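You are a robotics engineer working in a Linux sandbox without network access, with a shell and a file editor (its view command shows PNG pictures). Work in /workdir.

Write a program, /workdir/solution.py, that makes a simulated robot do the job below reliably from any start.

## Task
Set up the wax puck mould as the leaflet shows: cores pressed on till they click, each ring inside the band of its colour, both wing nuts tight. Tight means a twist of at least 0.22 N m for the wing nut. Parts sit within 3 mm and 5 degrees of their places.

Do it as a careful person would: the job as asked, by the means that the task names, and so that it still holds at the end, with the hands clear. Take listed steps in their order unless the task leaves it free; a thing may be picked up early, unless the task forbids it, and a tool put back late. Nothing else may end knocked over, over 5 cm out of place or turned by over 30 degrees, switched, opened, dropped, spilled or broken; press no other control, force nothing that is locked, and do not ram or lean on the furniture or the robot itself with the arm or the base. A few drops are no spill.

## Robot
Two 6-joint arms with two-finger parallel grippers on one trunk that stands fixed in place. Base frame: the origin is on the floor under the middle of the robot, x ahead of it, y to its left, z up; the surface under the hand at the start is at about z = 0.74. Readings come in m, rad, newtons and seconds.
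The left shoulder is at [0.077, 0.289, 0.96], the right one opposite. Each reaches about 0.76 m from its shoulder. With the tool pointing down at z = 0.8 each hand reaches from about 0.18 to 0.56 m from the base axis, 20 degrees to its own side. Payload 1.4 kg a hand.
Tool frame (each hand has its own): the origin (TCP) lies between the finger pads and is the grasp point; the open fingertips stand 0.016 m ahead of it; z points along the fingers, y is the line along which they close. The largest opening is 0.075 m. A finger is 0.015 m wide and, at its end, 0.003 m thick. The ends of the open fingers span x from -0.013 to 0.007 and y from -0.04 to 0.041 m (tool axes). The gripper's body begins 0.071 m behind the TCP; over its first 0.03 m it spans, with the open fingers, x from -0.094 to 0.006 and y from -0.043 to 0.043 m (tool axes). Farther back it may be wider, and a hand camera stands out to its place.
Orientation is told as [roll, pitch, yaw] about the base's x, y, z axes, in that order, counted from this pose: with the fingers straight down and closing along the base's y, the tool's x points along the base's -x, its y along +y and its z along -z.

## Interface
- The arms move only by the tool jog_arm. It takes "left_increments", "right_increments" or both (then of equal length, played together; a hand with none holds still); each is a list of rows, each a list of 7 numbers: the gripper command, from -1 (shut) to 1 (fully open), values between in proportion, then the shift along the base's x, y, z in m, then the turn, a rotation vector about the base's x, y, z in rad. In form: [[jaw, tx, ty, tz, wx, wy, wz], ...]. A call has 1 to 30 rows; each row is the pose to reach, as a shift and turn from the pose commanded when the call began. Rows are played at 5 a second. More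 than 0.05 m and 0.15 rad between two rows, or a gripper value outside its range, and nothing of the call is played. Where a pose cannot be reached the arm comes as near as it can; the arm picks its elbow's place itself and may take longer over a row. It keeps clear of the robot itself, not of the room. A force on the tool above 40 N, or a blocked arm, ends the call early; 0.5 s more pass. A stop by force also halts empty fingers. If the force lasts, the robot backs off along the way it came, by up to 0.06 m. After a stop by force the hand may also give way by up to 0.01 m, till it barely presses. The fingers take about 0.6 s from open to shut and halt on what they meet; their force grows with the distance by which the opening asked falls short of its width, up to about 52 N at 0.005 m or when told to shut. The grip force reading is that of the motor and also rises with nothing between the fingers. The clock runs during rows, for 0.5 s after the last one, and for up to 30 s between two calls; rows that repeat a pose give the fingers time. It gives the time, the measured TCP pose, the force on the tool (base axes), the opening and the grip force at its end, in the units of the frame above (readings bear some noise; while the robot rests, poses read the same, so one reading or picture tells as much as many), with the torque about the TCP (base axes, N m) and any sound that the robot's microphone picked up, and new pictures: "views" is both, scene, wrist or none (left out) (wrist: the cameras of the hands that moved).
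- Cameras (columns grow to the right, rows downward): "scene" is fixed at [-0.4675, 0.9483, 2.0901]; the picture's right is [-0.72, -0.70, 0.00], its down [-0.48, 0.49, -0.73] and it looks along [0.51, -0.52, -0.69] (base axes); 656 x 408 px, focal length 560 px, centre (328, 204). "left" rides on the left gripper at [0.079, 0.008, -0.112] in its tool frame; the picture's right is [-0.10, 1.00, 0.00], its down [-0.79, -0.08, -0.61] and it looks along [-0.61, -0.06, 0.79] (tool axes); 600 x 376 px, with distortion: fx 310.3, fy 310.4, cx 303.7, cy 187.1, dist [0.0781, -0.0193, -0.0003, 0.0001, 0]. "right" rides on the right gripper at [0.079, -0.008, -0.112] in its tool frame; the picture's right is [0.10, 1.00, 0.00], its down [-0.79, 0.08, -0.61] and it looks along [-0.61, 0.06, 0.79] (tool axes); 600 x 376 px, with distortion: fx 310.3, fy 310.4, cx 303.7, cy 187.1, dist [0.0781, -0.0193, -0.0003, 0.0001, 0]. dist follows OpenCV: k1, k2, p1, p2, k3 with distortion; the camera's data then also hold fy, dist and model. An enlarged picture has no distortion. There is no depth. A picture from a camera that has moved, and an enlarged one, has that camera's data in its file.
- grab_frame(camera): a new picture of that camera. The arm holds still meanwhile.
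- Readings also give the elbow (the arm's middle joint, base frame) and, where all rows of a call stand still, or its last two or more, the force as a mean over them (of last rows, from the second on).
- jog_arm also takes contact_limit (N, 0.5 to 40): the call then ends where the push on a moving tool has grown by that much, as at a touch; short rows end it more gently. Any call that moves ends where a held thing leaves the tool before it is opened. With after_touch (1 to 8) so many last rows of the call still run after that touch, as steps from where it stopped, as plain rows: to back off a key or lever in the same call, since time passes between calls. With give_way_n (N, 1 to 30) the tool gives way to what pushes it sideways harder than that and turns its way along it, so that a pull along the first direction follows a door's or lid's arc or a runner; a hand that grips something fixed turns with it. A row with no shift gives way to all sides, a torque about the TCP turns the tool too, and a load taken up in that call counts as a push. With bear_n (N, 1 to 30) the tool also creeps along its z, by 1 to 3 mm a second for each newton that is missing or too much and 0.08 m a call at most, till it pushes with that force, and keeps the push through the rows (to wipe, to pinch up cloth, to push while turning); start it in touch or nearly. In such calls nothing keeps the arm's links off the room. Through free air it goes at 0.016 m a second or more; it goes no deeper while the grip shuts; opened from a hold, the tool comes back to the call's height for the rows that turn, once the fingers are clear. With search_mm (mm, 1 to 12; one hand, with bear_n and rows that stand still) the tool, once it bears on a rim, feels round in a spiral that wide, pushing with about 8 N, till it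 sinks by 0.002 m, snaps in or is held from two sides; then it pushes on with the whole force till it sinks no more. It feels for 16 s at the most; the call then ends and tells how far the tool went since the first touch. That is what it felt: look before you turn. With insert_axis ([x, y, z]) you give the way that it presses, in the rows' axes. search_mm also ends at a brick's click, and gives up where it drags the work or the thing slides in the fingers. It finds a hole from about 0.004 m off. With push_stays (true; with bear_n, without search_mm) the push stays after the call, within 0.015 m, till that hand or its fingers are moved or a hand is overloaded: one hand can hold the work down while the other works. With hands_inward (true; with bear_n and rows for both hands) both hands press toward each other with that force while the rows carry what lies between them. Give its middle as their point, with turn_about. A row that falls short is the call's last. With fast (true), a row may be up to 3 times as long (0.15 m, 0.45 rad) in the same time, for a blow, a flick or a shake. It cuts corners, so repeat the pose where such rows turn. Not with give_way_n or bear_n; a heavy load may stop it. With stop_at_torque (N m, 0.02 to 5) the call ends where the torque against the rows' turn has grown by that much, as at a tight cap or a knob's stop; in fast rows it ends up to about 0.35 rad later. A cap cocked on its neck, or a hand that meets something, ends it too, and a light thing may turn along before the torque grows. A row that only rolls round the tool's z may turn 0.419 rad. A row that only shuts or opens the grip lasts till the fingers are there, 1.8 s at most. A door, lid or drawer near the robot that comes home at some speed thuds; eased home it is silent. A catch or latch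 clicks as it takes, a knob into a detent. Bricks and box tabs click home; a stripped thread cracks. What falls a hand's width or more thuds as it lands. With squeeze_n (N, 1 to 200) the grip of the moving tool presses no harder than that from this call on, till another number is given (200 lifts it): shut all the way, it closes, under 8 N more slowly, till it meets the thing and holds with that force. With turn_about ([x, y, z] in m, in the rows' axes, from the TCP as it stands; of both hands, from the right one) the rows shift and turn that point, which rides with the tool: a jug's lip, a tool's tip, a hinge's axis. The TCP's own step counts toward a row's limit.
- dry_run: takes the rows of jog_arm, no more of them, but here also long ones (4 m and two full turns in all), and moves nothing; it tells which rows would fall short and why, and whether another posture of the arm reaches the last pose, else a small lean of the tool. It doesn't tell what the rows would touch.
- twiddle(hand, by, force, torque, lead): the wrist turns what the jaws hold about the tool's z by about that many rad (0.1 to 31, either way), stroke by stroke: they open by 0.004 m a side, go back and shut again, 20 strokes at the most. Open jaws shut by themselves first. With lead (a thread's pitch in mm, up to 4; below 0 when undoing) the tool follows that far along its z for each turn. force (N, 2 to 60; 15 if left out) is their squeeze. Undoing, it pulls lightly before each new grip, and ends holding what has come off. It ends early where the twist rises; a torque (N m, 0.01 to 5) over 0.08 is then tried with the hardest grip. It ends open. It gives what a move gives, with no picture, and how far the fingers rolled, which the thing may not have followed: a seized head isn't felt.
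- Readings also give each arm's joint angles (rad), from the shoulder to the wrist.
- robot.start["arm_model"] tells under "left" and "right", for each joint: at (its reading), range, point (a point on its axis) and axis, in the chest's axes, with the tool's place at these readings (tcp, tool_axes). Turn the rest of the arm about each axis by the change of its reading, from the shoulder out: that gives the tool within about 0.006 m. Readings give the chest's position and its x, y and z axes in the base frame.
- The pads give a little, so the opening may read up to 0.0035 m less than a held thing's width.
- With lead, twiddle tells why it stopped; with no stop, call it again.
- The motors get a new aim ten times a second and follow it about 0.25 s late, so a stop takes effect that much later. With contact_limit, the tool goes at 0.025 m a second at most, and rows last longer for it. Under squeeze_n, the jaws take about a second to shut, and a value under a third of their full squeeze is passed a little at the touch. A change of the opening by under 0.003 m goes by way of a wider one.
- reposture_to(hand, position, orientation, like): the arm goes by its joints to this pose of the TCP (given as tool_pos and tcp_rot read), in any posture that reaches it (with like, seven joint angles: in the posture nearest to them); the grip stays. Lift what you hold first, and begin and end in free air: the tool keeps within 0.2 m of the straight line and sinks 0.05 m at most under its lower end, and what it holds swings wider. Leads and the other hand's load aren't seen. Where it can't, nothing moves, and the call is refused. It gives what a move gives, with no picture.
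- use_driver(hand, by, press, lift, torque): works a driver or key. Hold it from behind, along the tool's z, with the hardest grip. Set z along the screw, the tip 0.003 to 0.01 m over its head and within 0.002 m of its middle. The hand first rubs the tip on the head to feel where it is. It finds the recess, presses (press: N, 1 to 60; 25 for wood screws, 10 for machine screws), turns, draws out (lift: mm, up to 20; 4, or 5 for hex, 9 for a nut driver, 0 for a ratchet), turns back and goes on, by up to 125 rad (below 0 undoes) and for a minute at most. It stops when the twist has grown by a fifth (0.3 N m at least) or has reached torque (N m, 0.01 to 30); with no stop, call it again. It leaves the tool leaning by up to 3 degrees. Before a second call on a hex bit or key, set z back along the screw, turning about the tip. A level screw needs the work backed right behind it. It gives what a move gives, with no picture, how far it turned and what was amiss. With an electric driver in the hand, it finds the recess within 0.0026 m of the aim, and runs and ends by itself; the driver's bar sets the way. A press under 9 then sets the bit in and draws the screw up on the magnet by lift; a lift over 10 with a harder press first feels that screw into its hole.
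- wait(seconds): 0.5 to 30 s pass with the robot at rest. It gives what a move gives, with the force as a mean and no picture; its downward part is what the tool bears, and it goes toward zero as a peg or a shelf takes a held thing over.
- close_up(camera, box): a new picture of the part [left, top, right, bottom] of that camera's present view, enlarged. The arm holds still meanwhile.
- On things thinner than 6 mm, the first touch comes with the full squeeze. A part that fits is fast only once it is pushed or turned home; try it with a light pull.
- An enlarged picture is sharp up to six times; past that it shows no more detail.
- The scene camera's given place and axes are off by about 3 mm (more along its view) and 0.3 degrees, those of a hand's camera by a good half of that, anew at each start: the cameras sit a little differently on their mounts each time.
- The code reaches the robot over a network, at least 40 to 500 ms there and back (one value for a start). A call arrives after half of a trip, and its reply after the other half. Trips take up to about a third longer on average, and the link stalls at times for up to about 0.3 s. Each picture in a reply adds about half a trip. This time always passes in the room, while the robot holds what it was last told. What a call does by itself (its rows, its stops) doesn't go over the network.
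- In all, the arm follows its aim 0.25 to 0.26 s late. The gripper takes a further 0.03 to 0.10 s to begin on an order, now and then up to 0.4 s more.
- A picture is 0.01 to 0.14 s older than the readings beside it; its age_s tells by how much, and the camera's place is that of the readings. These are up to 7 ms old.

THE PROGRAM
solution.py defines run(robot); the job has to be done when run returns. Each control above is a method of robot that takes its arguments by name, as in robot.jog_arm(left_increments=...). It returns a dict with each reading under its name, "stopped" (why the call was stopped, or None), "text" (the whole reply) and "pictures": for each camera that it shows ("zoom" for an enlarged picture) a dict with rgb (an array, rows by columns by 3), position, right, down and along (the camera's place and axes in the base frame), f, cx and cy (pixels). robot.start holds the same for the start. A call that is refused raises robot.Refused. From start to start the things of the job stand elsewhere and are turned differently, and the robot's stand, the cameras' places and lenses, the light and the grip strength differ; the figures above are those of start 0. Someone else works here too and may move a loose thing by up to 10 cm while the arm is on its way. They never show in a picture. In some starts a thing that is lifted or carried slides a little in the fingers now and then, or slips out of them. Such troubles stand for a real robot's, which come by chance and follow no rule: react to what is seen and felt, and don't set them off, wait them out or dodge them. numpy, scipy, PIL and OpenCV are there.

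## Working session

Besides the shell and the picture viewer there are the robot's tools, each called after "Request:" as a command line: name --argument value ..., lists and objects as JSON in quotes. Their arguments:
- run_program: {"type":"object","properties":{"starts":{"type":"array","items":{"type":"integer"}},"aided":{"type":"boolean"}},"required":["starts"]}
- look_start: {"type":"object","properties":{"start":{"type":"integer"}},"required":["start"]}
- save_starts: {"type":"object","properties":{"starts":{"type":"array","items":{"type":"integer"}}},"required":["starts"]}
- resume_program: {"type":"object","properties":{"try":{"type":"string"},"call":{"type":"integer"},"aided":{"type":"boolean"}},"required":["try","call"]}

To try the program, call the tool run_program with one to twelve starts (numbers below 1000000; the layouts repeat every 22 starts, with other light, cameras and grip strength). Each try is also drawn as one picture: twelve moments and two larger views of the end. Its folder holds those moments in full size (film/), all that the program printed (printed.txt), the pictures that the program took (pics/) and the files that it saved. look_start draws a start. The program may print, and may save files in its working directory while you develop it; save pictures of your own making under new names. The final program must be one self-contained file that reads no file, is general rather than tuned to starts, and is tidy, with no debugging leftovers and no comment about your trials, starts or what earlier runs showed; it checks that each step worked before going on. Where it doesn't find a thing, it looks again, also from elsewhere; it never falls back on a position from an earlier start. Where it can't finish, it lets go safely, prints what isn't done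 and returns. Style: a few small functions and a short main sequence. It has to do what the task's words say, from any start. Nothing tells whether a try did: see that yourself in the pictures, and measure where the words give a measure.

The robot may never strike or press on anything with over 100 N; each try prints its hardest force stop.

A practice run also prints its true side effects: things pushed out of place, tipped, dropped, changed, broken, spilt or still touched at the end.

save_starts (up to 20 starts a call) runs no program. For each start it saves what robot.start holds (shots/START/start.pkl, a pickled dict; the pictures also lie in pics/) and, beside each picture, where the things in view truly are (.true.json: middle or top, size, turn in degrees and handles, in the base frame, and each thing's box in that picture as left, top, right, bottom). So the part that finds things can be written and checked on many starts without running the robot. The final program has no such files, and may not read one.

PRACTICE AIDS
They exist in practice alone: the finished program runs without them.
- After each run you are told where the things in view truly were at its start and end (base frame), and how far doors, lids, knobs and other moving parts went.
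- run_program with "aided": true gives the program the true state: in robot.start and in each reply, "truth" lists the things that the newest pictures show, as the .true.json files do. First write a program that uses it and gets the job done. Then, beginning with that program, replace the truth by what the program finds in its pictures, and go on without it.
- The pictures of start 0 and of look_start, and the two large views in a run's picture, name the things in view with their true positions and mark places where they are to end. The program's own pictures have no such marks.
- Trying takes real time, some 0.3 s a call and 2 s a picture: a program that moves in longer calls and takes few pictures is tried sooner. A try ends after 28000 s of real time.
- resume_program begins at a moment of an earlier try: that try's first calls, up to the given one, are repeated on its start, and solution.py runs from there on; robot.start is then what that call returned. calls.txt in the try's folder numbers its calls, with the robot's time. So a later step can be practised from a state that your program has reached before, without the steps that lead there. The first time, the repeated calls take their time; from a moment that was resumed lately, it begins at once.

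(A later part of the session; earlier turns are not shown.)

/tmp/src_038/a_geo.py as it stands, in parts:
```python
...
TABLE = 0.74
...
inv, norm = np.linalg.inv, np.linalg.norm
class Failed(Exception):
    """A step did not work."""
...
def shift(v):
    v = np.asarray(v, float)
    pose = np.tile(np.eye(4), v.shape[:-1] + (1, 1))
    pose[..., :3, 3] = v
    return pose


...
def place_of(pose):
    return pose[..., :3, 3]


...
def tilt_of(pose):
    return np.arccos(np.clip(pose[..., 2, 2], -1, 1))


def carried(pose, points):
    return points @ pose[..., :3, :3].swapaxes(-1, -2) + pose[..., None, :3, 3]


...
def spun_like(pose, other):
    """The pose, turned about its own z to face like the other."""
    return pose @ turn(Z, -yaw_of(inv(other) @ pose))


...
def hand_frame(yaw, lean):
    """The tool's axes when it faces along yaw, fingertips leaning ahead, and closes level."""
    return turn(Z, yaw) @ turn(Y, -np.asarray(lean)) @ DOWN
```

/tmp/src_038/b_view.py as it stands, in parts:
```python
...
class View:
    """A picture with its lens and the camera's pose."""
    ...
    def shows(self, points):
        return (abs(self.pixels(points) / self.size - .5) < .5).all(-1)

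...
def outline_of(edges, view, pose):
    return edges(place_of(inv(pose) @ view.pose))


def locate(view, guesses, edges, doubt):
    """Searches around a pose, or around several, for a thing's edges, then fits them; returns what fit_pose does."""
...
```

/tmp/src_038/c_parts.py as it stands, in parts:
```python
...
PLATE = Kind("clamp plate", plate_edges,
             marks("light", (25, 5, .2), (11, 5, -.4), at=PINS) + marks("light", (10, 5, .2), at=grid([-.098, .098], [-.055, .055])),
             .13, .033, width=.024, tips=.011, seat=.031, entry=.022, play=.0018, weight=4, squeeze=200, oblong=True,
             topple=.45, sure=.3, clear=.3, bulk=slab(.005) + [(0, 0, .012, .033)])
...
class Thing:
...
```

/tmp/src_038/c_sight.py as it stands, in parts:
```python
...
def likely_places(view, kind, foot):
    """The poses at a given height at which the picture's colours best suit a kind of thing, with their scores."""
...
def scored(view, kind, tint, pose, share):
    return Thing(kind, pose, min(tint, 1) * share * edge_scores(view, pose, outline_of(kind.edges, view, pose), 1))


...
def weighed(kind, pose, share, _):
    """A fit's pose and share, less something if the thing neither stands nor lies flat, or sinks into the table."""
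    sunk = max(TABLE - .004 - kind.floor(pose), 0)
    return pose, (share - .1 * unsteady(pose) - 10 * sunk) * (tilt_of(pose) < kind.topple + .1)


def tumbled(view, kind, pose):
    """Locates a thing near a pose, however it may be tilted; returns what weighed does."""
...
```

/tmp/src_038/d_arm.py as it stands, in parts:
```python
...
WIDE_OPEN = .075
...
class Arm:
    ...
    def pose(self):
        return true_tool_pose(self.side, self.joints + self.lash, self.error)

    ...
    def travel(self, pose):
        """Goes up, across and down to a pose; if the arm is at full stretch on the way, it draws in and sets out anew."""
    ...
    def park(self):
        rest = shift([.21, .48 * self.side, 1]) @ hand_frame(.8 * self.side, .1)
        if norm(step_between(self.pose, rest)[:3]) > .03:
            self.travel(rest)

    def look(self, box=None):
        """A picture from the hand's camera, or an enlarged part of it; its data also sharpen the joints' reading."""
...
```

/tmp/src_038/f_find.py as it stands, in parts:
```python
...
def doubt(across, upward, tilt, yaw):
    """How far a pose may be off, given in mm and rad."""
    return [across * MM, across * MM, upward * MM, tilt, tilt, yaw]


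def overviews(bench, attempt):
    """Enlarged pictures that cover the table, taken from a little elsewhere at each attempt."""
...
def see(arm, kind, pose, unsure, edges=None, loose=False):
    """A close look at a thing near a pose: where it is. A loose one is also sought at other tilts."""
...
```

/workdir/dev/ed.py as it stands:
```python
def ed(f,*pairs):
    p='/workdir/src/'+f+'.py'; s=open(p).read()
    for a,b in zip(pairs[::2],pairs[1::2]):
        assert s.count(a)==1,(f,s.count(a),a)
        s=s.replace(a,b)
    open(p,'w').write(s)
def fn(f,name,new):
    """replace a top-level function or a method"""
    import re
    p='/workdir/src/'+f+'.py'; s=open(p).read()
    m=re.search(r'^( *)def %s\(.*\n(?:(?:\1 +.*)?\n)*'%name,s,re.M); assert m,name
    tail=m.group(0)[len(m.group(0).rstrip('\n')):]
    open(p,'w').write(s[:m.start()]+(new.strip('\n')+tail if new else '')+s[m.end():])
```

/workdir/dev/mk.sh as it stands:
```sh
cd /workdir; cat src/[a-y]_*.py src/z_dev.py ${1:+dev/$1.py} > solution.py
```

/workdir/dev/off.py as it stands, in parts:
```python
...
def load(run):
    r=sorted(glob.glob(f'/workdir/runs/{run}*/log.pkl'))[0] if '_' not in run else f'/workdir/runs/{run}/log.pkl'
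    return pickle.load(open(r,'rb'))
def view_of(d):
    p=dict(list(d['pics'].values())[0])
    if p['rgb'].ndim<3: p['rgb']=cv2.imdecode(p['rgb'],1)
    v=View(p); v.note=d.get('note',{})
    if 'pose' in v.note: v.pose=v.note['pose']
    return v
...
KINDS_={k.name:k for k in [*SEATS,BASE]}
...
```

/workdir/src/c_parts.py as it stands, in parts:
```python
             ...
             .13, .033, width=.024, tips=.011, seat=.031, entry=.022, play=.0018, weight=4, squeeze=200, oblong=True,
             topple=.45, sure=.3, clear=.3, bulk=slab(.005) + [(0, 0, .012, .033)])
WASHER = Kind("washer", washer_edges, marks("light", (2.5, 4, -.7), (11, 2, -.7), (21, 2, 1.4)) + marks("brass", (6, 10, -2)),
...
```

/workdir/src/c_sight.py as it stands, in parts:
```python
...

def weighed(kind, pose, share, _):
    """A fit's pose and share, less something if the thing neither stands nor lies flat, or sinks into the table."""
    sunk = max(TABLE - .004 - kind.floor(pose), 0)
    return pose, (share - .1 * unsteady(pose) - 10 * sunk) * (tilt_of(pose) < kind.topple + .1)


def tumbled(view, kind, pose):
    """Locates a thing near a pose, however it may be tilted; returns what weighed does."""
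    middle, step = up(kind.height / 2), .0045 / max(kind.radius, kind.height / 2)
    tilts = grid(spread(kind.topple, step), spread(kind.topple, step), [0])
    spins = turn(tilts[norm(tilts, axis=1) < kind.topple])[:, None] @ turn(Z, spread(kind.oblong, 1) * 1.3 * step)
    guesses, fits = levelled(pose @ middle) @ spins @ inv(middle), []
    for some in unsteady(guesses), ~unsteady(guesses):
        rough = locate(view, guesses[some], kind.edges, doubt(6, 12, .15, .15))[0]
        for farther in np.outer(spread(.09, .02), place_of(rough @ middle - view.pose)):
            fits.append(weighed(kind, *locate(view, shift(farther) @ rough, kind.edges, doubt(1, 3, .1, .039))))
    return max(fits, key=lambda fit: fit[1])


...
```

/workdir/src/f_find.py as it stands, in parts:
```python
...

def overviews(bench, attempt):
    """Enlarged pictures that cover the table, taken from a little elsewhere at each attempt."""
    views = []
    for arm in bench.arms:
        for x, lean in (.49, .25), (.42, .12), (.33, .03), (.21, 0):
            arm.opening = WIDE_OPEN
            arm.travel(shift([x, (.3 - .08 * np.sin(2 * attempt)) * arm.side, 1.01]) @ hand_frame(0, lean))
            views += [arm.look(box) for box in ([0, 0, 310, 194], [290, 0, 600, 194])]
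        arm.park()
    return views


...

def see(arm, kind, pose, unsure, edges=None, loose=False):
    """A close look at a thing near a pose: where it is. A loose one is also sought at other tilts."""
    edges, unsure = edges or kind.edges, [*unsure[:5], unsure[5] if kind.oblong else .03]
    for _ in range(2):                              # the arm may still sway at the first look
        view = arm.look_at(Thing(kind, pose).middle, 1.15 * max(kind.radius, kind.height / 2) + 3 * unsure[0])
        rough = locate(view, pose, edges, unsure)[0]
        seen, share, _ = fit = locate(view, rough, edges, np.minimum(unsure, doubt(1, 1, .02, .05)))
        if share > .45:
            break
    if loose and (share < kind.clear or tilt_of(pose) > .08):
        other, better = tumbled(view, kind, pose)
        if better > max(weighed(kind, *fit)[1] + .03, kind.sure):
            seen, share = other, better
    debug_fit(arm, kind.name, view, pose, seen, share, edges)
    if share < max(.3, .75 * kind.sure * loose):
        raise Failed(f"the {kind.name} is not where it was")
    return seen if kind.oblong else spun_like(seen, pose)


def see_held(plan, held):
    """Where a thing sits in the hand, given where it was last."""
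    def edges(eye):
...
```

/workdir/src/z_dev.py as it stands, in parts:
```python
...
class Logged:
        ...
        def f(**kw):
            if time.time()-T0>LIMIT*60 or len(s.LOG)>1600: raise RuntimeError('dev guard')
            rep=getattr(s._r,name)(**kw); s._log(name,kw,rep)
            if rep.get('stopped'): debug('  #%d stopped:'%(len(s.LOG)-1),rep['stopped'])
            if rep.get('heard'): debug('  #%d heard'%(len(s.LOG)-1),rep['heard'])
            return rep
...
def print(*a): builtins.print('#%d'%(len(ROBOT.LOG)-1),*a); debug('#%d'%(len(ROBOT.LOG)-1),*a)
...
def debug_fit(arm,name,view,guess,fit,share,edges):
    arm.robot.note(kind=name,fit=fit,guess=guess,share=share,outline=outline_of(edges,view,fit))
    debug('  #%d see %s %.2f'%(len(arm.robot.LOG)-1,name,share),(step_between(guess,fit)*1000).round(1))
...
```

```bash
cd /workdir/dev; cat > /tmp/q10.py <<'E'
import sys; sys.path.insert(0,'/workdir/dev')
from ba import *
from multiprocessing import Pool
def one(f):
    L=pickle.load(open(f,'rb'))
    ks=[k for k,(n,kw,d) in enumerate(L) if kw.get('box') in ([0,0,310,194],[290,0,600,194])][:16]
    out=[]
    for kind in PLATE,:
        F=[scored(v,kind,tint,*locate(v,g,kind.edges,doubt(2,5,.01,.07))[:2]) for k in ks for v in [view_of(L[k][2])] for tint,g in likely_places(v,kind,TABLE)]
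        F.sort(key=lambda t:-t.score); best=F[0]
        fal=[t for t in F if norm(place_of(t.pose-best.pose))>.02]
        out.append('%.2f %s | false %s'%(best.score,best.pose[:2,3].round(2),[('%.2f'%t.score,t.pose[:2,3].round(2).tolist()) for t in fal[:2]]))
    return f.split('/')[3],out
cv2.setNumThreads(1)
for r in Pool(2).imap(one,sorted(glob.glob('/workdir/runs/03[78]_*/log.pkl'))): print(*r)
E
time python3 /tmp/q10.py
```

```text
037_start121 ["0.42 [ 0.67 -0.34] | false [('0.11', [0.65, -0.42]), ('0.05', [0.59, -0.32])]"]
037_start143 ["0.40 [ 0.67 -0.34] | false [('0.10', [0.66, -0.42]), ('0.06', [0.65, -0.42])]"]
037_start29 ["0.30 [ 0.56 -0.32] | false [('0.10', [0.59, -0.39]), ('0.07', [0.53, -0.24])]"]
037_start30 ["0.32 [ 0.7  -0.33] | false [('0.10', [0.72, -0.41]), ('0.03', [0.62, -0.35])]"]
037_start31 ["0.42 [ 0.64 -0.55] | false [('0.12', [0.71, -0.52]), ('0.11', [0.56, -0.6])]"]
037_start34 ["0.53 [ 0.65 -0.43] | false [('0.13', [0.57, -0.44]), ('0.11', [0.57, -0.43])]"]
037_start38 ["0.36 [ 0.58 -0.33] | false [('0.10', [0.57, -0.41]), ('0.04', [0.57, -0.41])]"]
037_start67 ["0.47 [ 0.57 -0.15] | false [('0.09', [0.65, -0.15]), ('0.07', [0.65, -0.16])]"]
037_start89 ["0.64 [ 0.59 -0.16] | false [('0.09', [0.59, -0.06]), ('0.08', [0.51, -0.16])]"]
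038_start220 ["0.44 [ 0.64 -0.34] | false [('0.08', [0.65, -0.42]), ('0.05', [0.72, -0.33])]"]
038_start225 ["0.17 [ 0.68 -0.3 ] | false [('0.09', [0.68, -0.22]), ('0.09', [0.68, -0.38])]"]
038_start226 ["0.48 [ 0.59 -0.44] | false [('0.13', [0.5, -0.44]), ('0.10', [0.67, -0.44])]"]
038_start230 ["0.39 [ 0.6  -0.36] | false [('0.09', [0.6, -0.27]), ('0.04', [0.69, -0.36])]"]
038_start233 ["0.26 [ 0.56 -0.31] | false [('0.10', [0.56, -0.4]), ('0.10', [0.56, -0.23])]"]
038_start234 ["0.34 [ 0.58 -0.25] | false [('0.12', [0.57, -0.17]), ('0.04', [0.58, -0.34])]"]
038_start235 ["0.27 [ 0.59 -0.27] | false [('0.14', [0.59, -0.19]), ('0.10', [0.59, -0.19])]"]
038_start237 ["0.58 [ 0.57 -0.06] | false [('0.15', [0.58, 0.03]), ('0.14', [0.58, 0.03])]"]
038_start238 ["0.71 [ 0.6  -0.16] | false [('0.19', [0.59, -0.08]), ('0.13', [0.59, -0.08])]"]
038_start239 ["0.57 [ 0.63 -0.54] | false [('0.18', [0.56, -0.49]), ('0.17', [0.7, -0.6])]"]
038_start241 ["0.15 [ 0.64 -0.3 ] | false [('0.11', [0.65, -0.38]), ('0.10', [0.64, -0.22])]"]
real	0m36.153s
user	1m10.589s
sys	0m0.496s
```

```bash
cd /workdir/dev; python3 - <<'E'
from ed import *
fn('f_find','overviews','''def overviews(bench, attempt):
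    """Enlarged pictures that cover the table, taken from a little elsewhere at each attempt."""
    views, middle = [], 0 if bench.base is None else .4 * bench.base[1, 3]
    for arm in bench.arms:
        for x, y, lean in (.49, .265, .25), (.42, .335, .12), (.33, .265, .03), (.21, .31, 0):
            arm.opening = WIDE_OPEN
            arm.travel(shift([x, middle + (y - .06 * np.sin(2 * attempt)) * arm.side, 1.01]) @ hand_frame(0, lean))
            views += [arm.look(box) for box in ([0, 0, 310, 194], [290, 0, 600, 194])]
        arm.park()
    return views
''')
ed('f_find','''        seen, share, _ = fit = locate(view, rough, edges, np.minimum(unsure, doubt(1, 1, .02, .05)))
        if share > .45:
            break
''','''        seen, share, _ = locate(view, rough, edges, np.minimum(unsure, doubt(1, 1, .02, .05)))
        share /= max(view.shows(carried(seen, outline_of(edges, view, seen)[:, :3])).mean(), .6)
        if share > .45:
            break
''',"if better > max(weighed(kind, *fit)[1] + .03, kind.sure):","if better > max(weighed(kind, seen, share)[1] + .03, kind.sure):")
ed('c_sight',"def weighed(kind, pose, share, _):","def weighed(kind, pose, share):",
"fits.append(weighed(kind, *locate(view, shift(farther) @ rough, kind.edges, doubt(1, 3, .1, .039))))","fits.append(weighed(kind, *locate(view, shift(farther) @ rough, kind.edges, doubt(1, 3, .1, .039))[:2]))")
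ed('c_parts',"topple=.45, sure=.3, clear=.3","topple=.45, sure=.2, clear=.3")
E
cat > /tmp/q11.py <<'E'
import sys; sys.path.insert(0,'/workdir/dev')
from ba import *
R={}
for f in sorted(glob.glob('/workdir/runs/03[5678]_*/log.pkl')):
    L=pickle.load(open(f,'rb'))
    for k,(n,kw,d) in enumerate(L):
        nt=d.get('note',{})
        if nt.get('kind') in KINDS_ and 'pics' in d:
            p=dict(list(d['pics'].values())[0]); p['rgb']=np.zeros((376,600,3),np.uint8); v=View(p); v.pose=nt['pose']
            s=v.shows(carried(nt['fit'],nt['outline'][:,:3])).mean()
            if s<.9: R.setdefault(nt['kind'][-5:],[]).append((nt['share'],nt['share']/max(s,.6),f.split('/')[3],k))
for k,r in R.items():
    r.sort(); print(k,len(r),' '.join('%.2f>%.2f(%s#%d)'%(a,b,c[1:3]+c[9:],d) for a,b,c,d in r[:7]), 'max %.2f'%max(x[1] for x in r))
E
python3 /tmp/q11.py
```

```text
plate 183 0.20>0.27(38238#334) 0.35>0.53(3626#368) 0.38>0.63(3734#388) 0.40>0.60(3623#367) 0.41>0.68(3664#477) 0.42>0.70(3625#376) 0.42>0.70(37143#377) max 0.87
core 16 0.65>0.77(38239#165) 0.65>0.99(3677#171) 0.65>1.00(3677#206) 0.67>1.00(3555#231) 0.71>0.90(3731#152) 0.72>1.00(37143#149) 0.75>0.94(3738#198) max 1.00
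 ring 50 0.03>0.04(3731#322) 0.57>0.82(37143#348) 0.57>0.83(37143#346) 0.64>0.96(3555#371) 0.67>0.97(3533#314) 0.68>0.97(37121#291) 0.69>0.99(3677#331) max 1.00
g nut 1 0.43>0.72(3730#625) max 0.72
```

```bash
cd /workdir/dev; python3 - <<'E'
from ed import *
fn('f_find','see','''def see(arm, kind, pose, unsure, edges=None, loose=False):
    """A close look at a thing near a pose: where it is. A loose one is also sought at other tilts."""
    def as_far_as_shown(seen, share, *_):
        return seen, share / max(view.shows(carried(seen, outline_of(edges, view, seen)[:, :3])).mean(), .6)

    edges, unsure = edges or kind.edges, [*unsure[:5], unsure[5] if kind.oblong else .03]
    for _ in range(2):                              # the arm may still sway at the first look
        view = arm.look_at(Thing(kind, pose).middle, 1.15 * max(kind.radius, kind.height / 2) + 3 * unsure[0])
        rough = locate(view, pose, edges, unsure)[0]
        seen, share = as_far_as_shown(*locate(view, rough, edges, np.minimum(unsure, doubt(1, 1, .02, .05))))
        if share > .5:
            break
    if loose and (share < kind.clear or tilt_of(pose) > .08):
        other, better = as_far_as_shown(*tumbled(view, kind, pose))
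        if better > max(weighed(kind, seen, share)[1] + .03, kind.sure):
            seen, share = other, better
    debug_fit(arm, kind.name, view, pose, seen, share, edges)
    if share < (.4 if loose else .3):
        raise Failed(f"the {kind.name} is not where it was")
    return seen if kind.oblong else spun_like(seen, pose)
''')
ed('c_parts',"sure=.2, clear=.3","sure=.2, clear=.45")
E
cat > /tmp/q12.py <<'E'
import sys; sys.path.insert(0,'/workdir/dev')
from ba import *
import off
off.debug_fit=lambda arm,name,view,g,f,s,e: print('   ',name,'%.2f'%s,(place_of(f-g)*1000).round(1),'tilt %.2f'%tilt_of(f),end=' ')
class A:
    def look_at(s,*a): return s.v
for run,ks in (('038_start239',(159,161,163,193,195)),('038_start225',(163,168,306)),('038_start238',(334,365)),('037_start67',(297,))):
    L=load(run)
    for k in ks:
        a=A(); a.v=view_of(L[k][2]); n=a.v.note; t=time.time(); print(run,k,end='')
        try: see(a,KINDS_[n['kind']],n['guess'],doubt(5,4,.01,.1),loose=True)
        except Failed as e: print(e,end='')
        print(' %.0fs'%(time.time()-t))
E
python3 /tmp/q12.py
```

```text
038_start239 159    core 0.98 [1.2 2.7 1. ] tilt 0.02  0s
038_start239 161    core 1.00 [-15.9 -10.  -25.3] tilt 0.03  2s
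038_start239 163    core 1.00 [-1.   0.  -0.4] tilt 0.01  0s
038_start239 193    core 0.97 [13.  35.7  7.3] tilt 1.56  2s
038_start239 195    core 1.00 [ 0.1  1.4 -0.3] tilt 1.62  2s
038_start225 163    core 1.00 [-2.3  3.1 -1. ] tilt 0.02  0s
038_start225 168    core 1.00 [-11.9  17.1 -23.2] tilt 0.03  2s
038_start225 306    teal ring 1.00 [0.1 2.1 4.6] tilt 0.00  0s
038_start238 334    clamp plate 0.28 [7.3 4.7 5. ] tilt 0.01 the clamp plate is not where it was 22s
038_start238 365    clamp plate 0.78 [ 0.2  1.7 -0.5] tilt 0.01  0s
037_start67 297    orange ring 0.37 [ 3.5  3.9 -1.8] tilt 0.88 the orange ring is not where it was 5s
```

```bash
cd /workdir/dev; python3 - <<'E'
from ed import *
ed('f_find',"    if share < (.4 if loose else .3):","    if share < (.6 * kind.clear if loose else .3):")
ed('c_parts',"sure=.2, clear=.45","sure=.2, clear=.6")
E
python3 /tmp/q12.py | tail -4; rm -rf /tmp/src_039; cp -r /workdir/src /tmp/src_039; sh mk.sh
```

```text
038_start225 306    teal ring 1.00 [0.1 2.1 4.6] tilt 0.00  0s
038_start238 334    clamp plate 0.28 [7.3 4.7 5. ] tilt 0.01 the clamp plate is not where it was 23s
038_start238 365    clamp plate 0.78 [ 0.2  1.7 -0.5] tilt 0.01  0s
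037_start67 297    orange ring 0.37 [ 3.5  3.9 -1.8] tilt 0.88 the orange ring is not where it was 4s
```

Request:
run_program --starts '[221,222,223,224,227,228,229,231,232,236,240,247]'

```text
start 221: the program ran to its end; ended at 1799 s after 873 calls; force stops 0; side effects: none; picture: runs/039_start221/film.png
truly, at the start (base frame, m): mould base middle [0.571, 0.115, 0.773], turned -159.0 degrees; stamp disc middle [0.513, 0.487, 0.762], turned -90.0 degrees; mould ring middle [0.563, 0.584, 0.755], turned 139.0 degrees; stamp disc middle [0.513, 0.421, 0.762], turned -90.0 degrees; mould ring middle [0.249, 0.335, 0.755], turned 50.0 degrees; stamp disc middle [0.513, 0.355, 0.762], turned -90.0 degrees; mould ring middle [0.646, 0.305, 0.755], turned -120.0 degrees; stamp disc middle [0.513, 0.289, 0.762], turned -90.0 degrees; mould ring middle [0.276, 0.211, 0.755], turned -5.0 degrees; clamp plate middle [0.576, -0.163, 0.756], turned -91.0 degrees; thick washer middle [0.378, -0.228, 0.742], turned -174.0 degrees; thick washer middle [0.386, 0.108, 0.742], turned 94.0 degrees; mould core middle [0.445, -0.146, 0.76], turned -158.0 degrees; mould core middle [0.426, -0.085, 0.76], turned 92.0 degrees; mould core middle [0.356, -0.057, 0.76], turned 37.0 degrees; mould core middle [0.464, -0.277, 0.76], turned -175.0 degrees
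truly, at the end (base frame, m): mould base middle [0.571, 0.115, 0.773], turned -159.0 degrees; stamp disc middle [0.624, 0.092, 0.758], turned -132.0 degrees; mould ring middle [0.595, 0.166, 0.769], turned 93.0 degrees; mould ring middle [0.518, 0.138, 0.769], turned -55.0 degrees; mould ring middle [0.623, 0.092, 0.769], turned -144.0 degrees; clamp plate middle [0.57, 0.114, 0.801], turned 20.0 degrees; thick washer middle [0.664, 0.149, 0.792], turned -113.0 degrees; mould core middle [0.624, 0.092, 0.783], turned -129.0 degrees; mould core middle [0.596, 0.167, 0.783], turned 125.0 degrees; mould core middle [0.519, 0.138, 0.783], turned 70.0 degrees; mould core middle [0.547, 0.063, 0.783], turned -139.0 degrees; wing nut middle [0.663, 0.149, 0.805], turned 133.0 degrees; stamp board middle [0.513, 0.388, 0.749], turned -90.0 degrees
#63 Setback: stopped in row 7 (left hand): the held thing left the tool; the commanded pose is now the measured one
#873 The mould is set up.

start 222: the program ran to its end; ended at 1545 s after 796 calls; force stops 0; side effects: none; picture: runs/039_start222/film.png
truly, at the start (base frame, m): mould base middle [0.5, 0.112, 0.773], turned -98.0 degrees; stamp disc middle [0.465, 0.499, 0.762], turned -75.0 degrees; mould ring middle [0.641, 0.351, 0.755], turned -112.0 degrees; stamp disc middle [0.482, 0.435, 0.762], turned -75.0 degrees; mould ring middle [0.272, 0.433, 0.755], turned -155.0 degrees; stamp disc middle [0.499, 0.372, 0.762], turned -75.0 degrees; mould ring middle [0.344, 0.165, 0.755], turned -93.0 degrees; stamp disc middle [0.515, 0.308, 0.762], turned -75.0 degrees; mould ring middle [0.698, 0.478, 0.755], turned -8.0 degrees; clamp plate middle [0.56, -0.22, 0.756], turned -100.0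 degrees; thick washer middle [0.339, 0.032, 0.742], turned 105.0 degrees; thick washer middle [0.32, -0.08, 0.742], turned 33.0 degrees; mould core middle [0.28, -0.029, 0.76], turned 110.0 degrees; mould core middle [0.64, 0.035, 0.76], turned 97.0 degrees; mould core middle [0.387, -0.146, 0.76], turned 65.0 degrees; wing nut middle [0.448, -0.058, 0.75], turned -87.0 degrees
truly, at the end (base frame, m): mould base middle [0.5, 0.112, 0.773], turned -98.0 degrees; stamp disc middle [0.545, 0.148, 0.758], turned -129.0 degrees; mould ring middle [0.465, 0.159, 0.769], turned -137.0 degrees; stamp disc middle [0.534, 0.067, 0.758], turned 161.0 degrees; mould ring middle [0.454, 0.078, 0.769], turned 103.0 degrees; stamp disc middle [0.466, 0.159, 0.758], turned -120.0 degrees; mould ring middle [0.544, 0.148, 0.769], turned -84.0 degrees; stamp disc middle [0.454, 0.078, 0.758], turned -85.0 degrees; mould ring middle [0.533, 0.067, 0.769], turned -53.0 degrees; clamp plate middle [0.499, 0.111, 0.801], turned -98.0 degrees; thick washer middle [0.514, 0.21, 0.792], turned -39.0 degrees; thick washer middle [0.487, 0.015, 0.792], turned 160.0 degrees; mould core middle [0.466, 0.159, 0.783], turned 148.0 degrees; mould core middle [0.534, 0.066, 0.783], turned 100.0 degrees; mould core middle [0.455, 0.077, 0.783], turned 154.0 degrees; mould core middle [0.546, 0.147, 0.783], turned 102.0 degrees
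#796 The mould is set up.

start 223: the program ran to its end; ended at 1656 s after 738 calls; force stops 0; side effects: none; picture: runs/039_start223/film.png
truly, at the start (base frame, m): mould base middle [0.455, -0.094, 0.773], turned -178.0 degrees; stamp disc middle [0.366, 0.294, 0.762], turned -87.0 degrees; mould ring middle [0.533, 0.29, 0.755], turned -118.0 degrees; stamp disc middle [0.369, 0.228, 0.762], turned -87.0 degrees; mould ring middle [0.567, 0.153, 0.755], turned -171.0 degrees; stamp disc middle [0.372, 0.162, 0.762], turned -87.0 degrees; mould ring middle [0.462, 0.383, 0.755], turned -71.0 degrees; stamp disc middle [0.375, 0.096, 0.762], turned -87.0 degrees; mould ring middle [0.709, 0.25, 0.755], turned -117.0 degrees; clamp plate middle [0.681, -0.409, 0.756], turned 176.0 degrees; thick washer middle [0.291, -0.227, 0.742], turned -141.0 degrees; thick washer middle [0.347, -0.367, 0.742], turned -141.0 degrees; mould core middle [0.576, -0.289, 0.76], turned 84.0 degrees; mould core middle [0.449, -0.473, 0.76], turned -128.0 degrees; mould core middle [0.491, -0.499, 0.76], turned -172.0 degrees; mould core middle [0.466, -0.293, 0.76], turned 144.0 degrees
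truly, at the end (base frame, m): mould base middle [0.455, -0.094, 0.773], turned -178.0 degrees; stamp disc middle [0.413, -0.055, 0.758], turned -136.0 degrees; mould ring middle [0.414, -0.134, 0.769], turned -169.0 degrees; stamp disc middle [0.495, -0.052, 0.758], turned -59.0 degrees; mould ring middle [0.497, -0.132, 0.769], turned 161.0 degrees; stamp disc middle [0.497, -0.132, 0.758], turned -127.0 degrees; mould ring middle [0.412, -0.054, 0.769], turned -140.0 degrees; stamp disc middle [0.415, -0.135, 0.758], turned -133.0 degrees; mould ring middle [0.495, -0.052, 0.769], turned -149.0 degrees; clamp plate middle [0.454, -0.094, 0.801], turned -178.0 degrees; thick washer middle [0.358, -0.097, 0.792], turned -33.0 degrees; thick washer middle [0.554, -0.09, 0.792], turned 167.0 degrees; mould core middle [0.495, -0.053, 0.783], turned 110.0 degrees; mould core middle [0.415, -0.135, 0.783], turned -78.0 degrees; mould core middle [0.497, -0.133, 0.783], turned -122.0 degrees; mould core middle [0.413, -0.055, 0.783], turned 178.0 degrees
#738 The mould is set up.

start 224: the program ran to its end; ended at 1728 s after 793 calls; force stops 0; side effects: none; picture: runs/039_start224/film.png
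truly, at the start (base frame, m): mould base middle [0.486, -0.201, 0.773], turned -83.0 degrees; stamp disc middle [0.293, 0.189, 0.762], turned -62.0 degrees; mould ring middle [0.645, -0.058, 0.755], turned 35.0 degrees; stamp disc middle [0.324, 0.131, 0.762], turned -62.0 degrees; mould ring middle [0.611, 0.189, 0.755], turned -127.0 degrees; stamp disc middle [0.355, 0.073, 0.762], turned -62.0 degrees; mould ring middle [0.51, 0.047, 0.755], turned -52.0 degrees; stamp disc middle [0.386, 0.015, 0.762], turned -62.0 degrees; mould ring middle [0.328, -0.093, 0.755], turned -45.0 degrees; clamp plate middle [0.596, -0.513, 0.756], turned -8.0 degrees; thick washer middle [0.281, -0.581, 0.742], turned 112.0 degrees; thick washer middle [0.494, -0.37, 0.742], turned 121.0 degrees; mould core middle [0.664, -0.186, 0.76], turned 91.0 degrees; mould core middle [0.278, -0.472, 0.76], turned -14.0 degrees; mould core middle [0.243, -0.446, 0.76], turned -116.0 degrees; mould core middle [0.363, -0.574, 0.76], turned -98.0 degrees
truly, at the end (base frame, m): mould base middle [0.486, -0.201, 0.773], turned -83.0 degrees; stamp disc middle [0.441, -0.165, 0.758], turned -116.0 degrees; mould ring middle [0.441, -0.165, 0.769], turned -3.0 degrees; stamp disc middle [0.521, -0.156, 0.758], turned -151.0 degrees; mould ring middle [0.521, -0.156, 0.769], turned -156.0 degrees; stamp disc middle [0.53, -0.238, 0.758], turned -129.0 degrees; mould ring middle [0.45, -0.247, 0.769], turned -82.0 degrees; stamp disc middle [0.451, -0.247, 0.758], turned -145.0 degrees; mould ring middle [0.53, -0.238, 0.769], turned -70.0 degrees; clamp plate middle [0.485, -0.202, 0.801], turned 97.0 degrees; thick washer middle [0.475, -0.103, 0.792], turned 55.0 degrees; thick washer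 middle [0.497, -0.298, 0.792], turned 155.0 degrees; mould core middle [0.521, -0.156, 0.783], turned 99.0 degrees; mould core middle [0.442, -0.165, 0.783], turned 29.0 degrees; mould core middle [0.451, -0.247, 0.783], turned 7.0 degrees; mould core middle [0.531, -0.237, 0.783], turned -48.0 degrees
#256 Setback: stopped in row 7 (right hand): the held thing left the tool; the commanded pose is now the measured one
#429 Setback: the washer is not where it was
#793 The mould is set up.

start 227: the program ran to its end; ended at 1656 s after 738 calls; force stops 0; side effects: none; picture: runs/039_start227/film.png
truly, at the start (base frame, m): mould base middle [0.38, -0.09, 0.773], turned -175.0 degrees; stamp disc middle [0.485, 0.306, 0.762], turned -98.0 degrees; mould ring middle [0.625, 0.171, 0.755], turned -155.0 degrees; stamp disc middle [0.476, 0.241, 0.762], turned -98.0 degrees; mould ring middle [0.584, 0.053, 0.755], turned -135.0 degrees; stamp disc middle [0.467, 0.176, 0.762], turned -98.0 degrees; mould ring middle [0.26, 0.15, 0.755], turned -171.0 degrees; stamp disc middle [0.459, 0.11, 0.762], turned -98.0 degrees; mould ring middle [0.364, 0.118, 0.755], turned -37.0 degrees; clamp plate middle [0.562, -0.324, 0.756], turned -161.0 degrees; thick washer middle [0.579, -0.126, 0.742], turned -110.0 degrees; thick washer middle [0.324, -0.266, 0.742], turned -85.0 degrees; mould core middle [0.534, -0.019, 0.76], turned 39.0 degrees; mould core middle [0.553, -0.063, 0.76], turned 0.0 degrees; mould core middle [0.639, -0.14, 0.76], turned 34.0 degrees; mould core middle [0.382, -0.297, 0.76], turned -78.0 degrees
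truly, at the end (base frame, m): mould base middle [0.38, -0.09, 0.773], turned -175.0 degrees; stamp disc middle [0.342, -0.134, 0.758], turned 164.0 degrees; mould ring middle [0.342, -0.133, 0.769], turned 164.0 degrees; stamp disc middle [0.335, -0.054, 0.758], turned -96.0 degrees; mould ring middle [0.335, -0.053, 0.769], turned -159.0 degrees; stamp disc middle [0.416, -0.047, 0.758], turned -82.0 degrees; stamp disc middle [0.423, -0.127, 0.758], turned -121.0 degrees; mould ring middle [0.416, -0.046, 0.769], turned -54.0 degrees; clamp plate middle [0.379, -0.091, 0.801], turned 5.0 degrees; thick washer middle [0.477, -0.081, 0.792], turned -95.0 degrees; thick washer middle [0.281, -0.1, 0.792], turned 14.0 degrees; mould core middle [0.417, -0.047, 0.783], turned 47.0 degrees; mould core middle [0.335, -0.054, 0.783], turned 18.0 degrees; mould core middle [0.424, -0.127, 0.783], turned 50.0 degrees; mould core middle [0.342, -0.134, 0.783], turned -48.0 degrees; wing nut middle [0.477, -0.082, 0.805], turned -178.0 degrees
#738 The mould is set up.

start 228: the program ran to its end; ended at 1625 s after 855 calls; force stops 0; side effects: none; picture: runs/039_start228/film.png
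truly, at the start (base frame, m): mould base middle [0.52, 0.048, 0.773], turned -92.0 degrees; stamp disc middle [0.343, 0.415, 0.762], turned -70.0 degrees; mould ring middle [0.669, 0.259, 0.755], turned 37.0 degrees; stamp disc middle [0.366, 0.353, 0.762], turned -70.0 degrees; mould ring middle [0.542, 0.451, 0.755], turned -59.0 degrees; stamp disc middle [0.389, 0.291, 0.762], turned -70.0 degrees; mould ring middle [0.358, 0.121, 0.755], turned 160.0 degrees; stamp disc middle [0.412, 0.23, 0.762], turned -70.0 degrees; mould ring middle [0.66, 0.013, 0.755], turned -31.0 degrees; clamp plate middle [0.684, -0.318, 0.756], turned -75.0 degrees; thick washer middle [0.393, -0.025, 0.742], turned 24.0 degrees; thick washer middle [0.468, -0.379, 0.742], turned -64.0 degrees; mould core middle [0.453, -0.135, 0.76], turned 18.0 degrees; mould core middle [0.372, -0.121, 0.76], turned 20.0 degrees; mould core middle [0.593, -0.106, 0.76], turned -102.0 degrees; mould core middle [0.609, -0.153, 0.76], turned -112.0 degrees
truly, at the end (base frame, m): mould base middle [0.52, 0.048, 0.773], turned -92.0 degrees; stamp disc middle [0.481, 0.091, 0.758], turned 147.0 degrees; mould ring middle [0.481, 0.091, 0.769], turned -9.0 degrees; stamp disc middle [0.478, 0.009, 0.758], turned -75.0 degrees; mould ring middle [0.561, 0.088, 0.769], turned -116.0 degrees; stamp disc middle [0.561, 0.088, 0.758], turned -50.0 degrees; mould ring middle [0.478, 0.009, 0.769], turned 150.0 degrees; stamp disc middle [0.558, 0.006, 0.758], turned -75.0 degrees; mould ring middle [0.558, 0.005, 0.769], turned -6.0 degrees; clamp plate middle [0.519, 0.047, 0.801], turned -92.0 degrees; thick washer middle [0.524, 0.147, 0.792], turned -100.0 degrees; thick washer middle [0.516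, -0.049, 0.792], turned 73.0 degrees; mould core middle [0.479, 0.009, 0.783], turned 34.0 degrees; mould core middle [0.562, 0.088, 0.783], turned 49.0 degrees; mould core middle [0.482, 0.091, 0.783], turned -79.0 degrees; mould core middle [0.559, 0.006, 0.783], turned -95.0 degrees
#314 Setback: stopped in row 3 (left hand): the held thing left the tool; the commanded pose is now the measured one
#426 Setback: stopped in row 9 (right hand): the held thing left the tool; the commanded pose is now the measured one
#855 The mould is set up.

start 229: the program ran to its end; ended at 1587 s after 730 calls; force stops 0; side effects: none; picture: runs/039_start229/film.png
truly, at the start (base frame, m): mould base middle [0.434, -0.182, 0.773], turned 7.0 degrees; stamp disc middle [0.461, 0.162, 0.762], turned -93.0 degrees; mould ring middle [0.549, 0.21, 0.755], turned 84.0 degrees; stamp disc middle [0.457, 0.097, 0.762], turned -93.0 degrees; mould ring middle [0.361, 0.259, 0.755], turned -135.0 degrees; stamp disc middle [0.453, 0.031, 0.762], turned -93.0 degrees; mould ring middle [0.639, 0.067, 0.755], turned -97.0 degrees; stamp disc middle [0.449, -0.035, 0.762], turned -93.0 degrees; mould ring middle [0.62, -0.085, 0.755], turned 44.0 degrees; clamp plate middle [0.628, -0.554, 0.756], turned 27.0 degrees; thick washer middle [0.63, -0.238, 0.742], turned 46.0 degrees; thick washer middle [0.398, -0.521, 0.742], turned -149.0 degrees; mould core middle [0.697, -0.246, 0.76], turned 47.0 degrees; mould core middle [0.265, -0.331, 0.76], turned -174.0 degrees; mould core middle [0.491, -0.406, 0.76], turned 105.0 degrees; mould core middle [0.611, -0.3, 0.76], turned -173.0 degrees
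truly, at the end (base frame, m): mould base middle [0.434, -0.182, 0.773], turned 7.0 degrees; stamp disc middle [0.388, -0.147, 0.758], turned -81.0 degrees; mould ring middle [0.469, -0.136, 0.769], turned 50.0 degrees; stamp disc middle [0.479, -0.217, 0.758], turned -119.0 degrees; mould ring middle [0.479, -0.217, 0.769], turned 176.0 degrees; stamp disc middle [0.47, -0.137, 0.758], turned -138.0 degrees; mould ring middle [0.388, -0.146, 0.769], turned -132.0 degrees; stamp disc middle [0.398, -0.227, 0.758], turned -115.0 degrees; mould ring middle [0.397, -0.227, 0.769], turned 37.0 degrees; clamp plate middle [0.433, -0.181, 0.801], turned 7.0 degrees; thick washer middle [0.532, -0.17, 0.792], turned 85.0 degrees; mould core middle [0.48, -0.217, 0.783], turned 56.0 degrees; mould core middle [0.398, -0.227, 0.783], turned -105.0 degrees; mould core middle [0.389, -0.147, 0.783], turned 142.0 degrees; mould core middle [0.47, -0.137, 0.783], turned -147.0 degrees; wing nut middle [0.531, -0.17, 0.805], turned -168.0 degrees
#730 The mould is set up.

start 231: the program ran to its end; ended at 1748 s after 834 calls; force stops 0; side effects: none; picture: runs/039_start231/film.png
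truly, at the start (base frame, m): mould base middle [0.653, -0.055, 0.773], turned 97.0 degrees; stamp disc middle [0.52, 0.322, 0.762], turned -94.0 degrees; mould ring middle [0.384, 0.223, 0.755], turned -82.0 degrees; stamp disc middle [0.515, 0.257, 0.762], turned -94.0 degrees; mould ring middle [0.327, -0.026, 0.755], turned -67.0 degrees; stamp disc middle [0.51, 0.191, 0.762], turned -94.0 degrees; mould ring middle [0.708, 0.216, 0.755], turned -20.0 degrees; stamp disc middle [0.505, 0.125, 0.762], turned -94.0 degrees; mould ring middle [0.385, 0.403, 0.755], turned 80.0 degrees; clamp plate middle [0.672, -0.334, 0.756], turned -103.0 degrees; thick washer middle [0.409, -0.245, 0.742], turned 142.0 degrees; thick washer middle [0.521, -0.015, 0.742], turned -23.0 degrees; mould core middle [0.322, -0.311, 0.76], turned 97.0 degrees; mould core middle [0.504, 0.06, 0.76], turned 4.0 degrees; mould core middle [0.441, -0.044, 0.76], turned -148.0 degrees; mould core middle [0.4, -0.062, 0.76], turned 121.0 degrees
truly, at the end (base frame, m): mould base middle [0.653, -0.055, 0.773], turned 97.0 degrees; mould ring middle [0.698, -0.091, 0.769], turned -148.0 degrees; mould ring middle [0.618, -0.101, 0.769], turned -94.0 degrees; mould ring middle [0.687, -0.009, 0.769], turned -4.0 degrees; mould ring middle [0.608, -0.02, 0.769], turned -19.0 degrees; clamp plate middle [0.652, -0.055, 0.801], turned -83.0 degrees; thick washer middle [0.666, -0.152, 0.792], turned 139.0 degrees; thick washer middle [0.641, 0.042, 0.792], turned -30.0 degrees; mould core middle [0.618, -0.101, 0.783], turned 166.0 degrees; mould core middle [0.698, -0.091, 0.783], turned -35.0 degrees; mould core middle [0.608, -0.02, 0.783], turned -152.0 degrees; mould core middle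 [0.687, -0.009, 0.783], turned 111.0 degrees; wing nut middle [0.641, 0.042, 0.805], turned -47.0 degrees; wing nut middle [0.665, -0.152, 0.805], turned -3.0 degrees
#276 Setback: the orange ring is not where it was
#834 The mould is set up.

start 232: the program ran to its end; ended at 1508 s after 797 calls; force stops 0; side effects: none; picture: runs/039_start232/film.png
truly, at the start (base frame, m): mould base middle [0.531, -0.118, 0.773], turned -88.0 degrees; stamp disc middle [0.448, 0.296, 0.762], turned -88.0 degrees; mould ring middle [0.465, 0.404, 0.755], turned 79.0 degrees; stamp disc middle [0.45, 0.23, 0.762], turned -88.0 degrees; mould ring middle [0.313, 0.229, 0.755], turned -179.0 degrees; stamp disc middle [0.453, 0.164, 0.762], turned -88.0 degrees; mould ring middle [0.565, 0.098, 0.755], turned -83.0 degrees; stamp disc middle [0.455, 0.099, 0.762], turned -88.0 degrees; mould ring middle [0.327, -0.086, 0.755], turned -103.0 degrees; clamp plate middle [0.641, -0.436, 0.756], turned -178.0 degrees; thick washer middle [0.647, -0.165, 0.742], turned 69.0 degrees; thick washer middle [0.4, -0.395, 0.742], turned -15.0 degrees; mould core middle [0.478, -0.422, 0.76], turned 87.0 degrees; mould core middle [0.463, -0.268, 0.76], turned 162.0 degrees; mould core middle [0.307, -0.276, 0.76], turned 125.0 degrees; mould core middle [0.407, -0.019, 0.76], turned -120.0 degrees
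truly, at the end (base frame, m): mould base middle [0.531, -0.118, 0.773], turned -88.0 degrees; stamp disc middle [0.57, -0.076, 0.758], turned -87.0 degrees; mould ring middle [0.489, -0.078, 0.769], turned 29.0 degrees; stamp disc middle [0.49, -0.078, 0.758], turned -113.0 degrees; stamp disc middle [0.492, -0.16, 0.758], turned -122.0 degrees; mould ring middle [0.492, -0.159, 0.769], turned -111.0 degrees; stamp disc middle [0.572, -0.158, 0.758], turned -96.0 degrees; mould ring middle [0.572, -0.158, 0.769], turned -119.0 degrees; clamp plate middle [0.53, -0.119, 0.801], turned -88.0 degrees; thick washer middle [0.529, -0.019, 0.792], turned 109.0 degrees; thick washer middle [0.534, -0.216, 0.792], turned -174.0 degrees; mould core middle [0.57, -0.076, 0.783], turned 128.0 degrees; mould core middle [0.493, -0.16, 0.783], turned 177.0 degrees; mould core middle [0.49, -0.078, 0.783], turned 42.0 degrees; mould core middle [0.573, -0.158, 0.783], turned -141.0 degrees; wing nut middle [0.529, -0.02, 0.805], turned 170.0 degrees
#797 The mould is set up.

start 236: the program ran to its end; ended at 1619 s after 748 calls; force stops 0; side effects: none; picture: runs/039_start236/film.png
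truly, at the start (base frame, m): mould base middle [0.484, -0.027, 0.773], turned -90.0 degrees; stamp disc middle [0.445, 0.339, 0.762], turned -90.0 degrees; mould ring middle [0.664, -0.014, 0.755], turned -107.0 degrees; stamp disc middle [0.445, 0.273, 0.762], turned -90.0 degrees; mould ring middle [0.543, 0.151, 0.755], turned -50.0 degrees; stamp disc middle [0.445, 0.207, 0.762], turned -90.0 degrees; mould ring middle [0.243, -0.017, 0.755], turned 140.0 degrees; stamp disc middle [0.445, 0.141, 0.762], turned -90.0 degrees; mould ring middle [0.656, 0.265, 0.755], turned -145.0 degrees; clamp plate middle [0.575, -0.332, 0.756], turned -97.0 degrees; thick washer middle [0.358, -0.085, 0.742], turned 44.0 degrees; thick washer middle [0.38, -0.165, 0.742], turned 78.0 degrees; mould core middle [0.622, -0.098, 0.76], turned -121.0 degrees; mould core middle [0.702, -0.127, 0.76], turned -128.0 degrees; mould core middle [0.408, -0.284, 0.76], turned -90.0 degrees; mould core middle [0.374, -0.243, 0.76], turned 89.0 degrees
truly, at the end (base frame, m): mould base middle [0.484, -0.027, 0.773], turned -90.0 degrees; stamp disc middle [0.444, 0.014, 0.758], turned 136.0 degrees; mould ring middle [0.443, 0.014, 0.769], turned -127.0 degrees; stamp disc middle [0.524, 0.014, 0.758], turned -60.0 degrees; mould ring middle [0.523, 0.014, 0.769], turned -75.0 degrees; stamp disc middle [0.444, -0.068, 0.758], turned -124.0 degrees; mould ring middle [0.443, -0.068, 0.769], turned -170.0 degrees; mould ring middle [0.524, -0.067, 0.769], turned 177.0 degrees; clamp plate middle [0.483, -0.028, 0.801], turned -90.0 degrees; thick washer middle [0.485, 0.072, 0.792], turned 154.0 degrees; thick washer middle [0.485, -0.125, 0.792], turned 135.0 degrees; mould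 core middle [0.524, -0.068, 0.783], turned -125.0 degrees; mould core middle [0.524, 0.014, 0.783], turned -120.0 degrees; mould core middle [0.444, -0.068, 0.783], turned -57.0 degrees; mould core middle [0.444, 0.014, 0.783], turned 113.0 degrees; wing nut middle [0.484, -0.125, 0.805], turned -177.0 degrees
#350 Setback: stopped in row 1 (right hand): the held thing left the tool; the commanded pose is now the measured one
#748 The mould is set up.

start 240: the program ran to its end; ended at 1400 s after 694 calls; force stops 0; side effects: none; picture: runs/039_start240/film.png
truly, at the start (base frame, m): mould base middle [0.429, -0.114, 0.773], turned 7.0 degrees; stamp disc middle [0.443, 0.272, 0.762], turned -88.0 degrees; mould ring middle [0.23, 0.003, 0.755], turned 82.0 degrees; stamp disc middle [0.445, 0.206, 0.762], turned -88.0 degrees; mould ring middle [0.647, 0.259, 0.755], turned 101.0 degrees; stamp disc middle [0.447, 0.14, 0.762], turned -88.0 degrees; mould ring middle [0.546, 0.294, 0.755], turned -143.0 degrees; stamp disc middle [0.449, 0.074, 0.762], turned -88.0 degrees; mould ring middle [0.577, 0.09, 0.755], turned 30.0 degrees; clamp plate middle [0.635, -0.343, 0.756], turned -86.0 degrees; thick washer middle [0.549, 0.015, 0.742], turned -33.0 degrees; thick washer middle [0.469, -0.4, 0.742], turned -40.0 degrees; mould core middle [0.462, -0.317, 0.76], turned 27.0 degrees; mould core middle [0.495, -0.439, 0.76], turned 1.0 degrees; mould core middle [0.349, -0.376, 0.76], turned -91.0 degrees; mould core middle [0.522, -0.395, 0.76], turned 49.0 degrees
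truly, at the end (base frame, m): mould base middle [0.429, -0.114, 0.773], turned 7.0 degrees; stamp disc middle [0.464, -0.069, 0.758], turned -66.0 degrees; mould ring middle [0.393, -0.159, 0.769], turned 32.0 degrees; stamp disc middle [0.383, -0.079, 0.758], turned -20.0 degrees; stamp disc middle [0.393, -0.159, 0.758], turned -92.0 degrees; mould ring middle [0.383, -0.079, 0.769], turned 168.0 degrees; stamp disc middle [0.474, -0.148, 0.758], turned -117.0 degrees; mould ring middle [0.465, -0.068, 0.769], turned 6.0 degrees; clamp plate middle [0.428, -0.114, 0.801], turned 7.0 degrees; thick washer middle [0.331, -0.126, 0.792], turned -176.0 degrees; thick washer middle [0.526, -0.101, 0.792], turned 80.0 degrees; mould core middle [0.393, -0.159, 0.783], turned 52.0 degrees; mould core middle [0.475, -0.148, 0.783], turned 43.0 degrees; mould core middle [0.383, -0.079, 0.783], turned -41.0 degrees; mould core middle [0.465, -0.069, 0.783], turned 104.0 degrees; wing nut middle [0.526, -0.102, 0.805], turned 32.0 degrees
#694 The mould is set up.

start 247: the program ran to its end; ended at 2132 s after 871 calls; force stops 0; side effects: none; picture: runs/039_start247/film.png
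truly, at the start (base frame, m): mould base middle [0.545, 0.0, 0.773], turned -90.0 degrees; stamp disc middle [0.508, 0.398, 0.762], turned -80.0 degrees; mould ring middle [0.675, 0.292, 0.755], turned 28.0 degrees; stamp disc middle [0.52, 0.333, 0.762], turned -80.0 degrees; mould ring middle [0.694, 0.028, 0.755], turned 116.0 degrees; stamp disc middle [0.532, 0.268, 0.762], turned -80.0 degrees; mould ring middle [0.389, -0.025, 0.755], turned 59.0 degrees; stamp disc middle [0.544, 0.203, 0.762], turned -80.0 degrees; mould ring middle [0.372, 0.207, 0.755], turned 135.0 degrees; clamp plate middle [0.682, -0.293, 0.756], turned -92.0 degrees; thick washer middle [0.307, -0.035, 0.742], turned -172.0 degrees; thick washer middle [0.244, -0.169, 0.742], turned 151.0 degrees; mould core middle [0.517, -0.413, 0.76], turned 31.0 degrees; mould core middle [0.334, -0.248, 0.76], turned -14.0 degrees; mould core middle [0.564, -0.436, 0.76], turned 93.0 degrees; mould core middle [0.495, -0.29, 0.76], turned -48.0 degrees
truly, at the end (base frame, m): mould base middle [0.545, 0.0, 0.773], turned -90.0 degrees; stamp disc middle [0.585, -0.041, 0.758], turned -69.0 degrees; mould ring middle [0.584, -0.04, 0.769], turned -3.0 degrees; stamp disc middle [0.584, 0.041, 0.758], turned -64.0 degrees; mould ring middle [0.504, -0.04, 0.769], turned 73.0 degrees; stamp disc middle [0.505, -0.041, 0.758], turned -66.0 degrees; mould ring middle [0.584, 0.041, 0.769], turned 74.0 degrees; stamp disc middle [0.504, 0.041, 0.758], turned -102.0 degrees; mould ring middle [0.504, 0.041, 0.769], turned 124.0 degrees; clamp plate middle [0.544, -0.001, 0.801], turned -90.0 degrees; thick washer middle [0.546, -0.098, 0.792], turned -114.0 degrees; thick washer middle [0.546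, 0.098, 0.792], turned 140.0 degrees; mould core middle [0.585, -0.041, 0.783], turned 73.0 degrees; mould core middle [0.585, 0.041, 0.783], turned 13.0 degrees; mould core middle [0.505, 0.041, 0.783], turned 145.0 degrees; mould core middle [0.505, -0.041, 0.783], turned -20.0 degrees
#383 Setback: stopped in row 11 (right hand): the held thing left the tool; the commanded pose is now the measured one
#479 Setback: the washer is not where it was
#871 The mould is set up.
```

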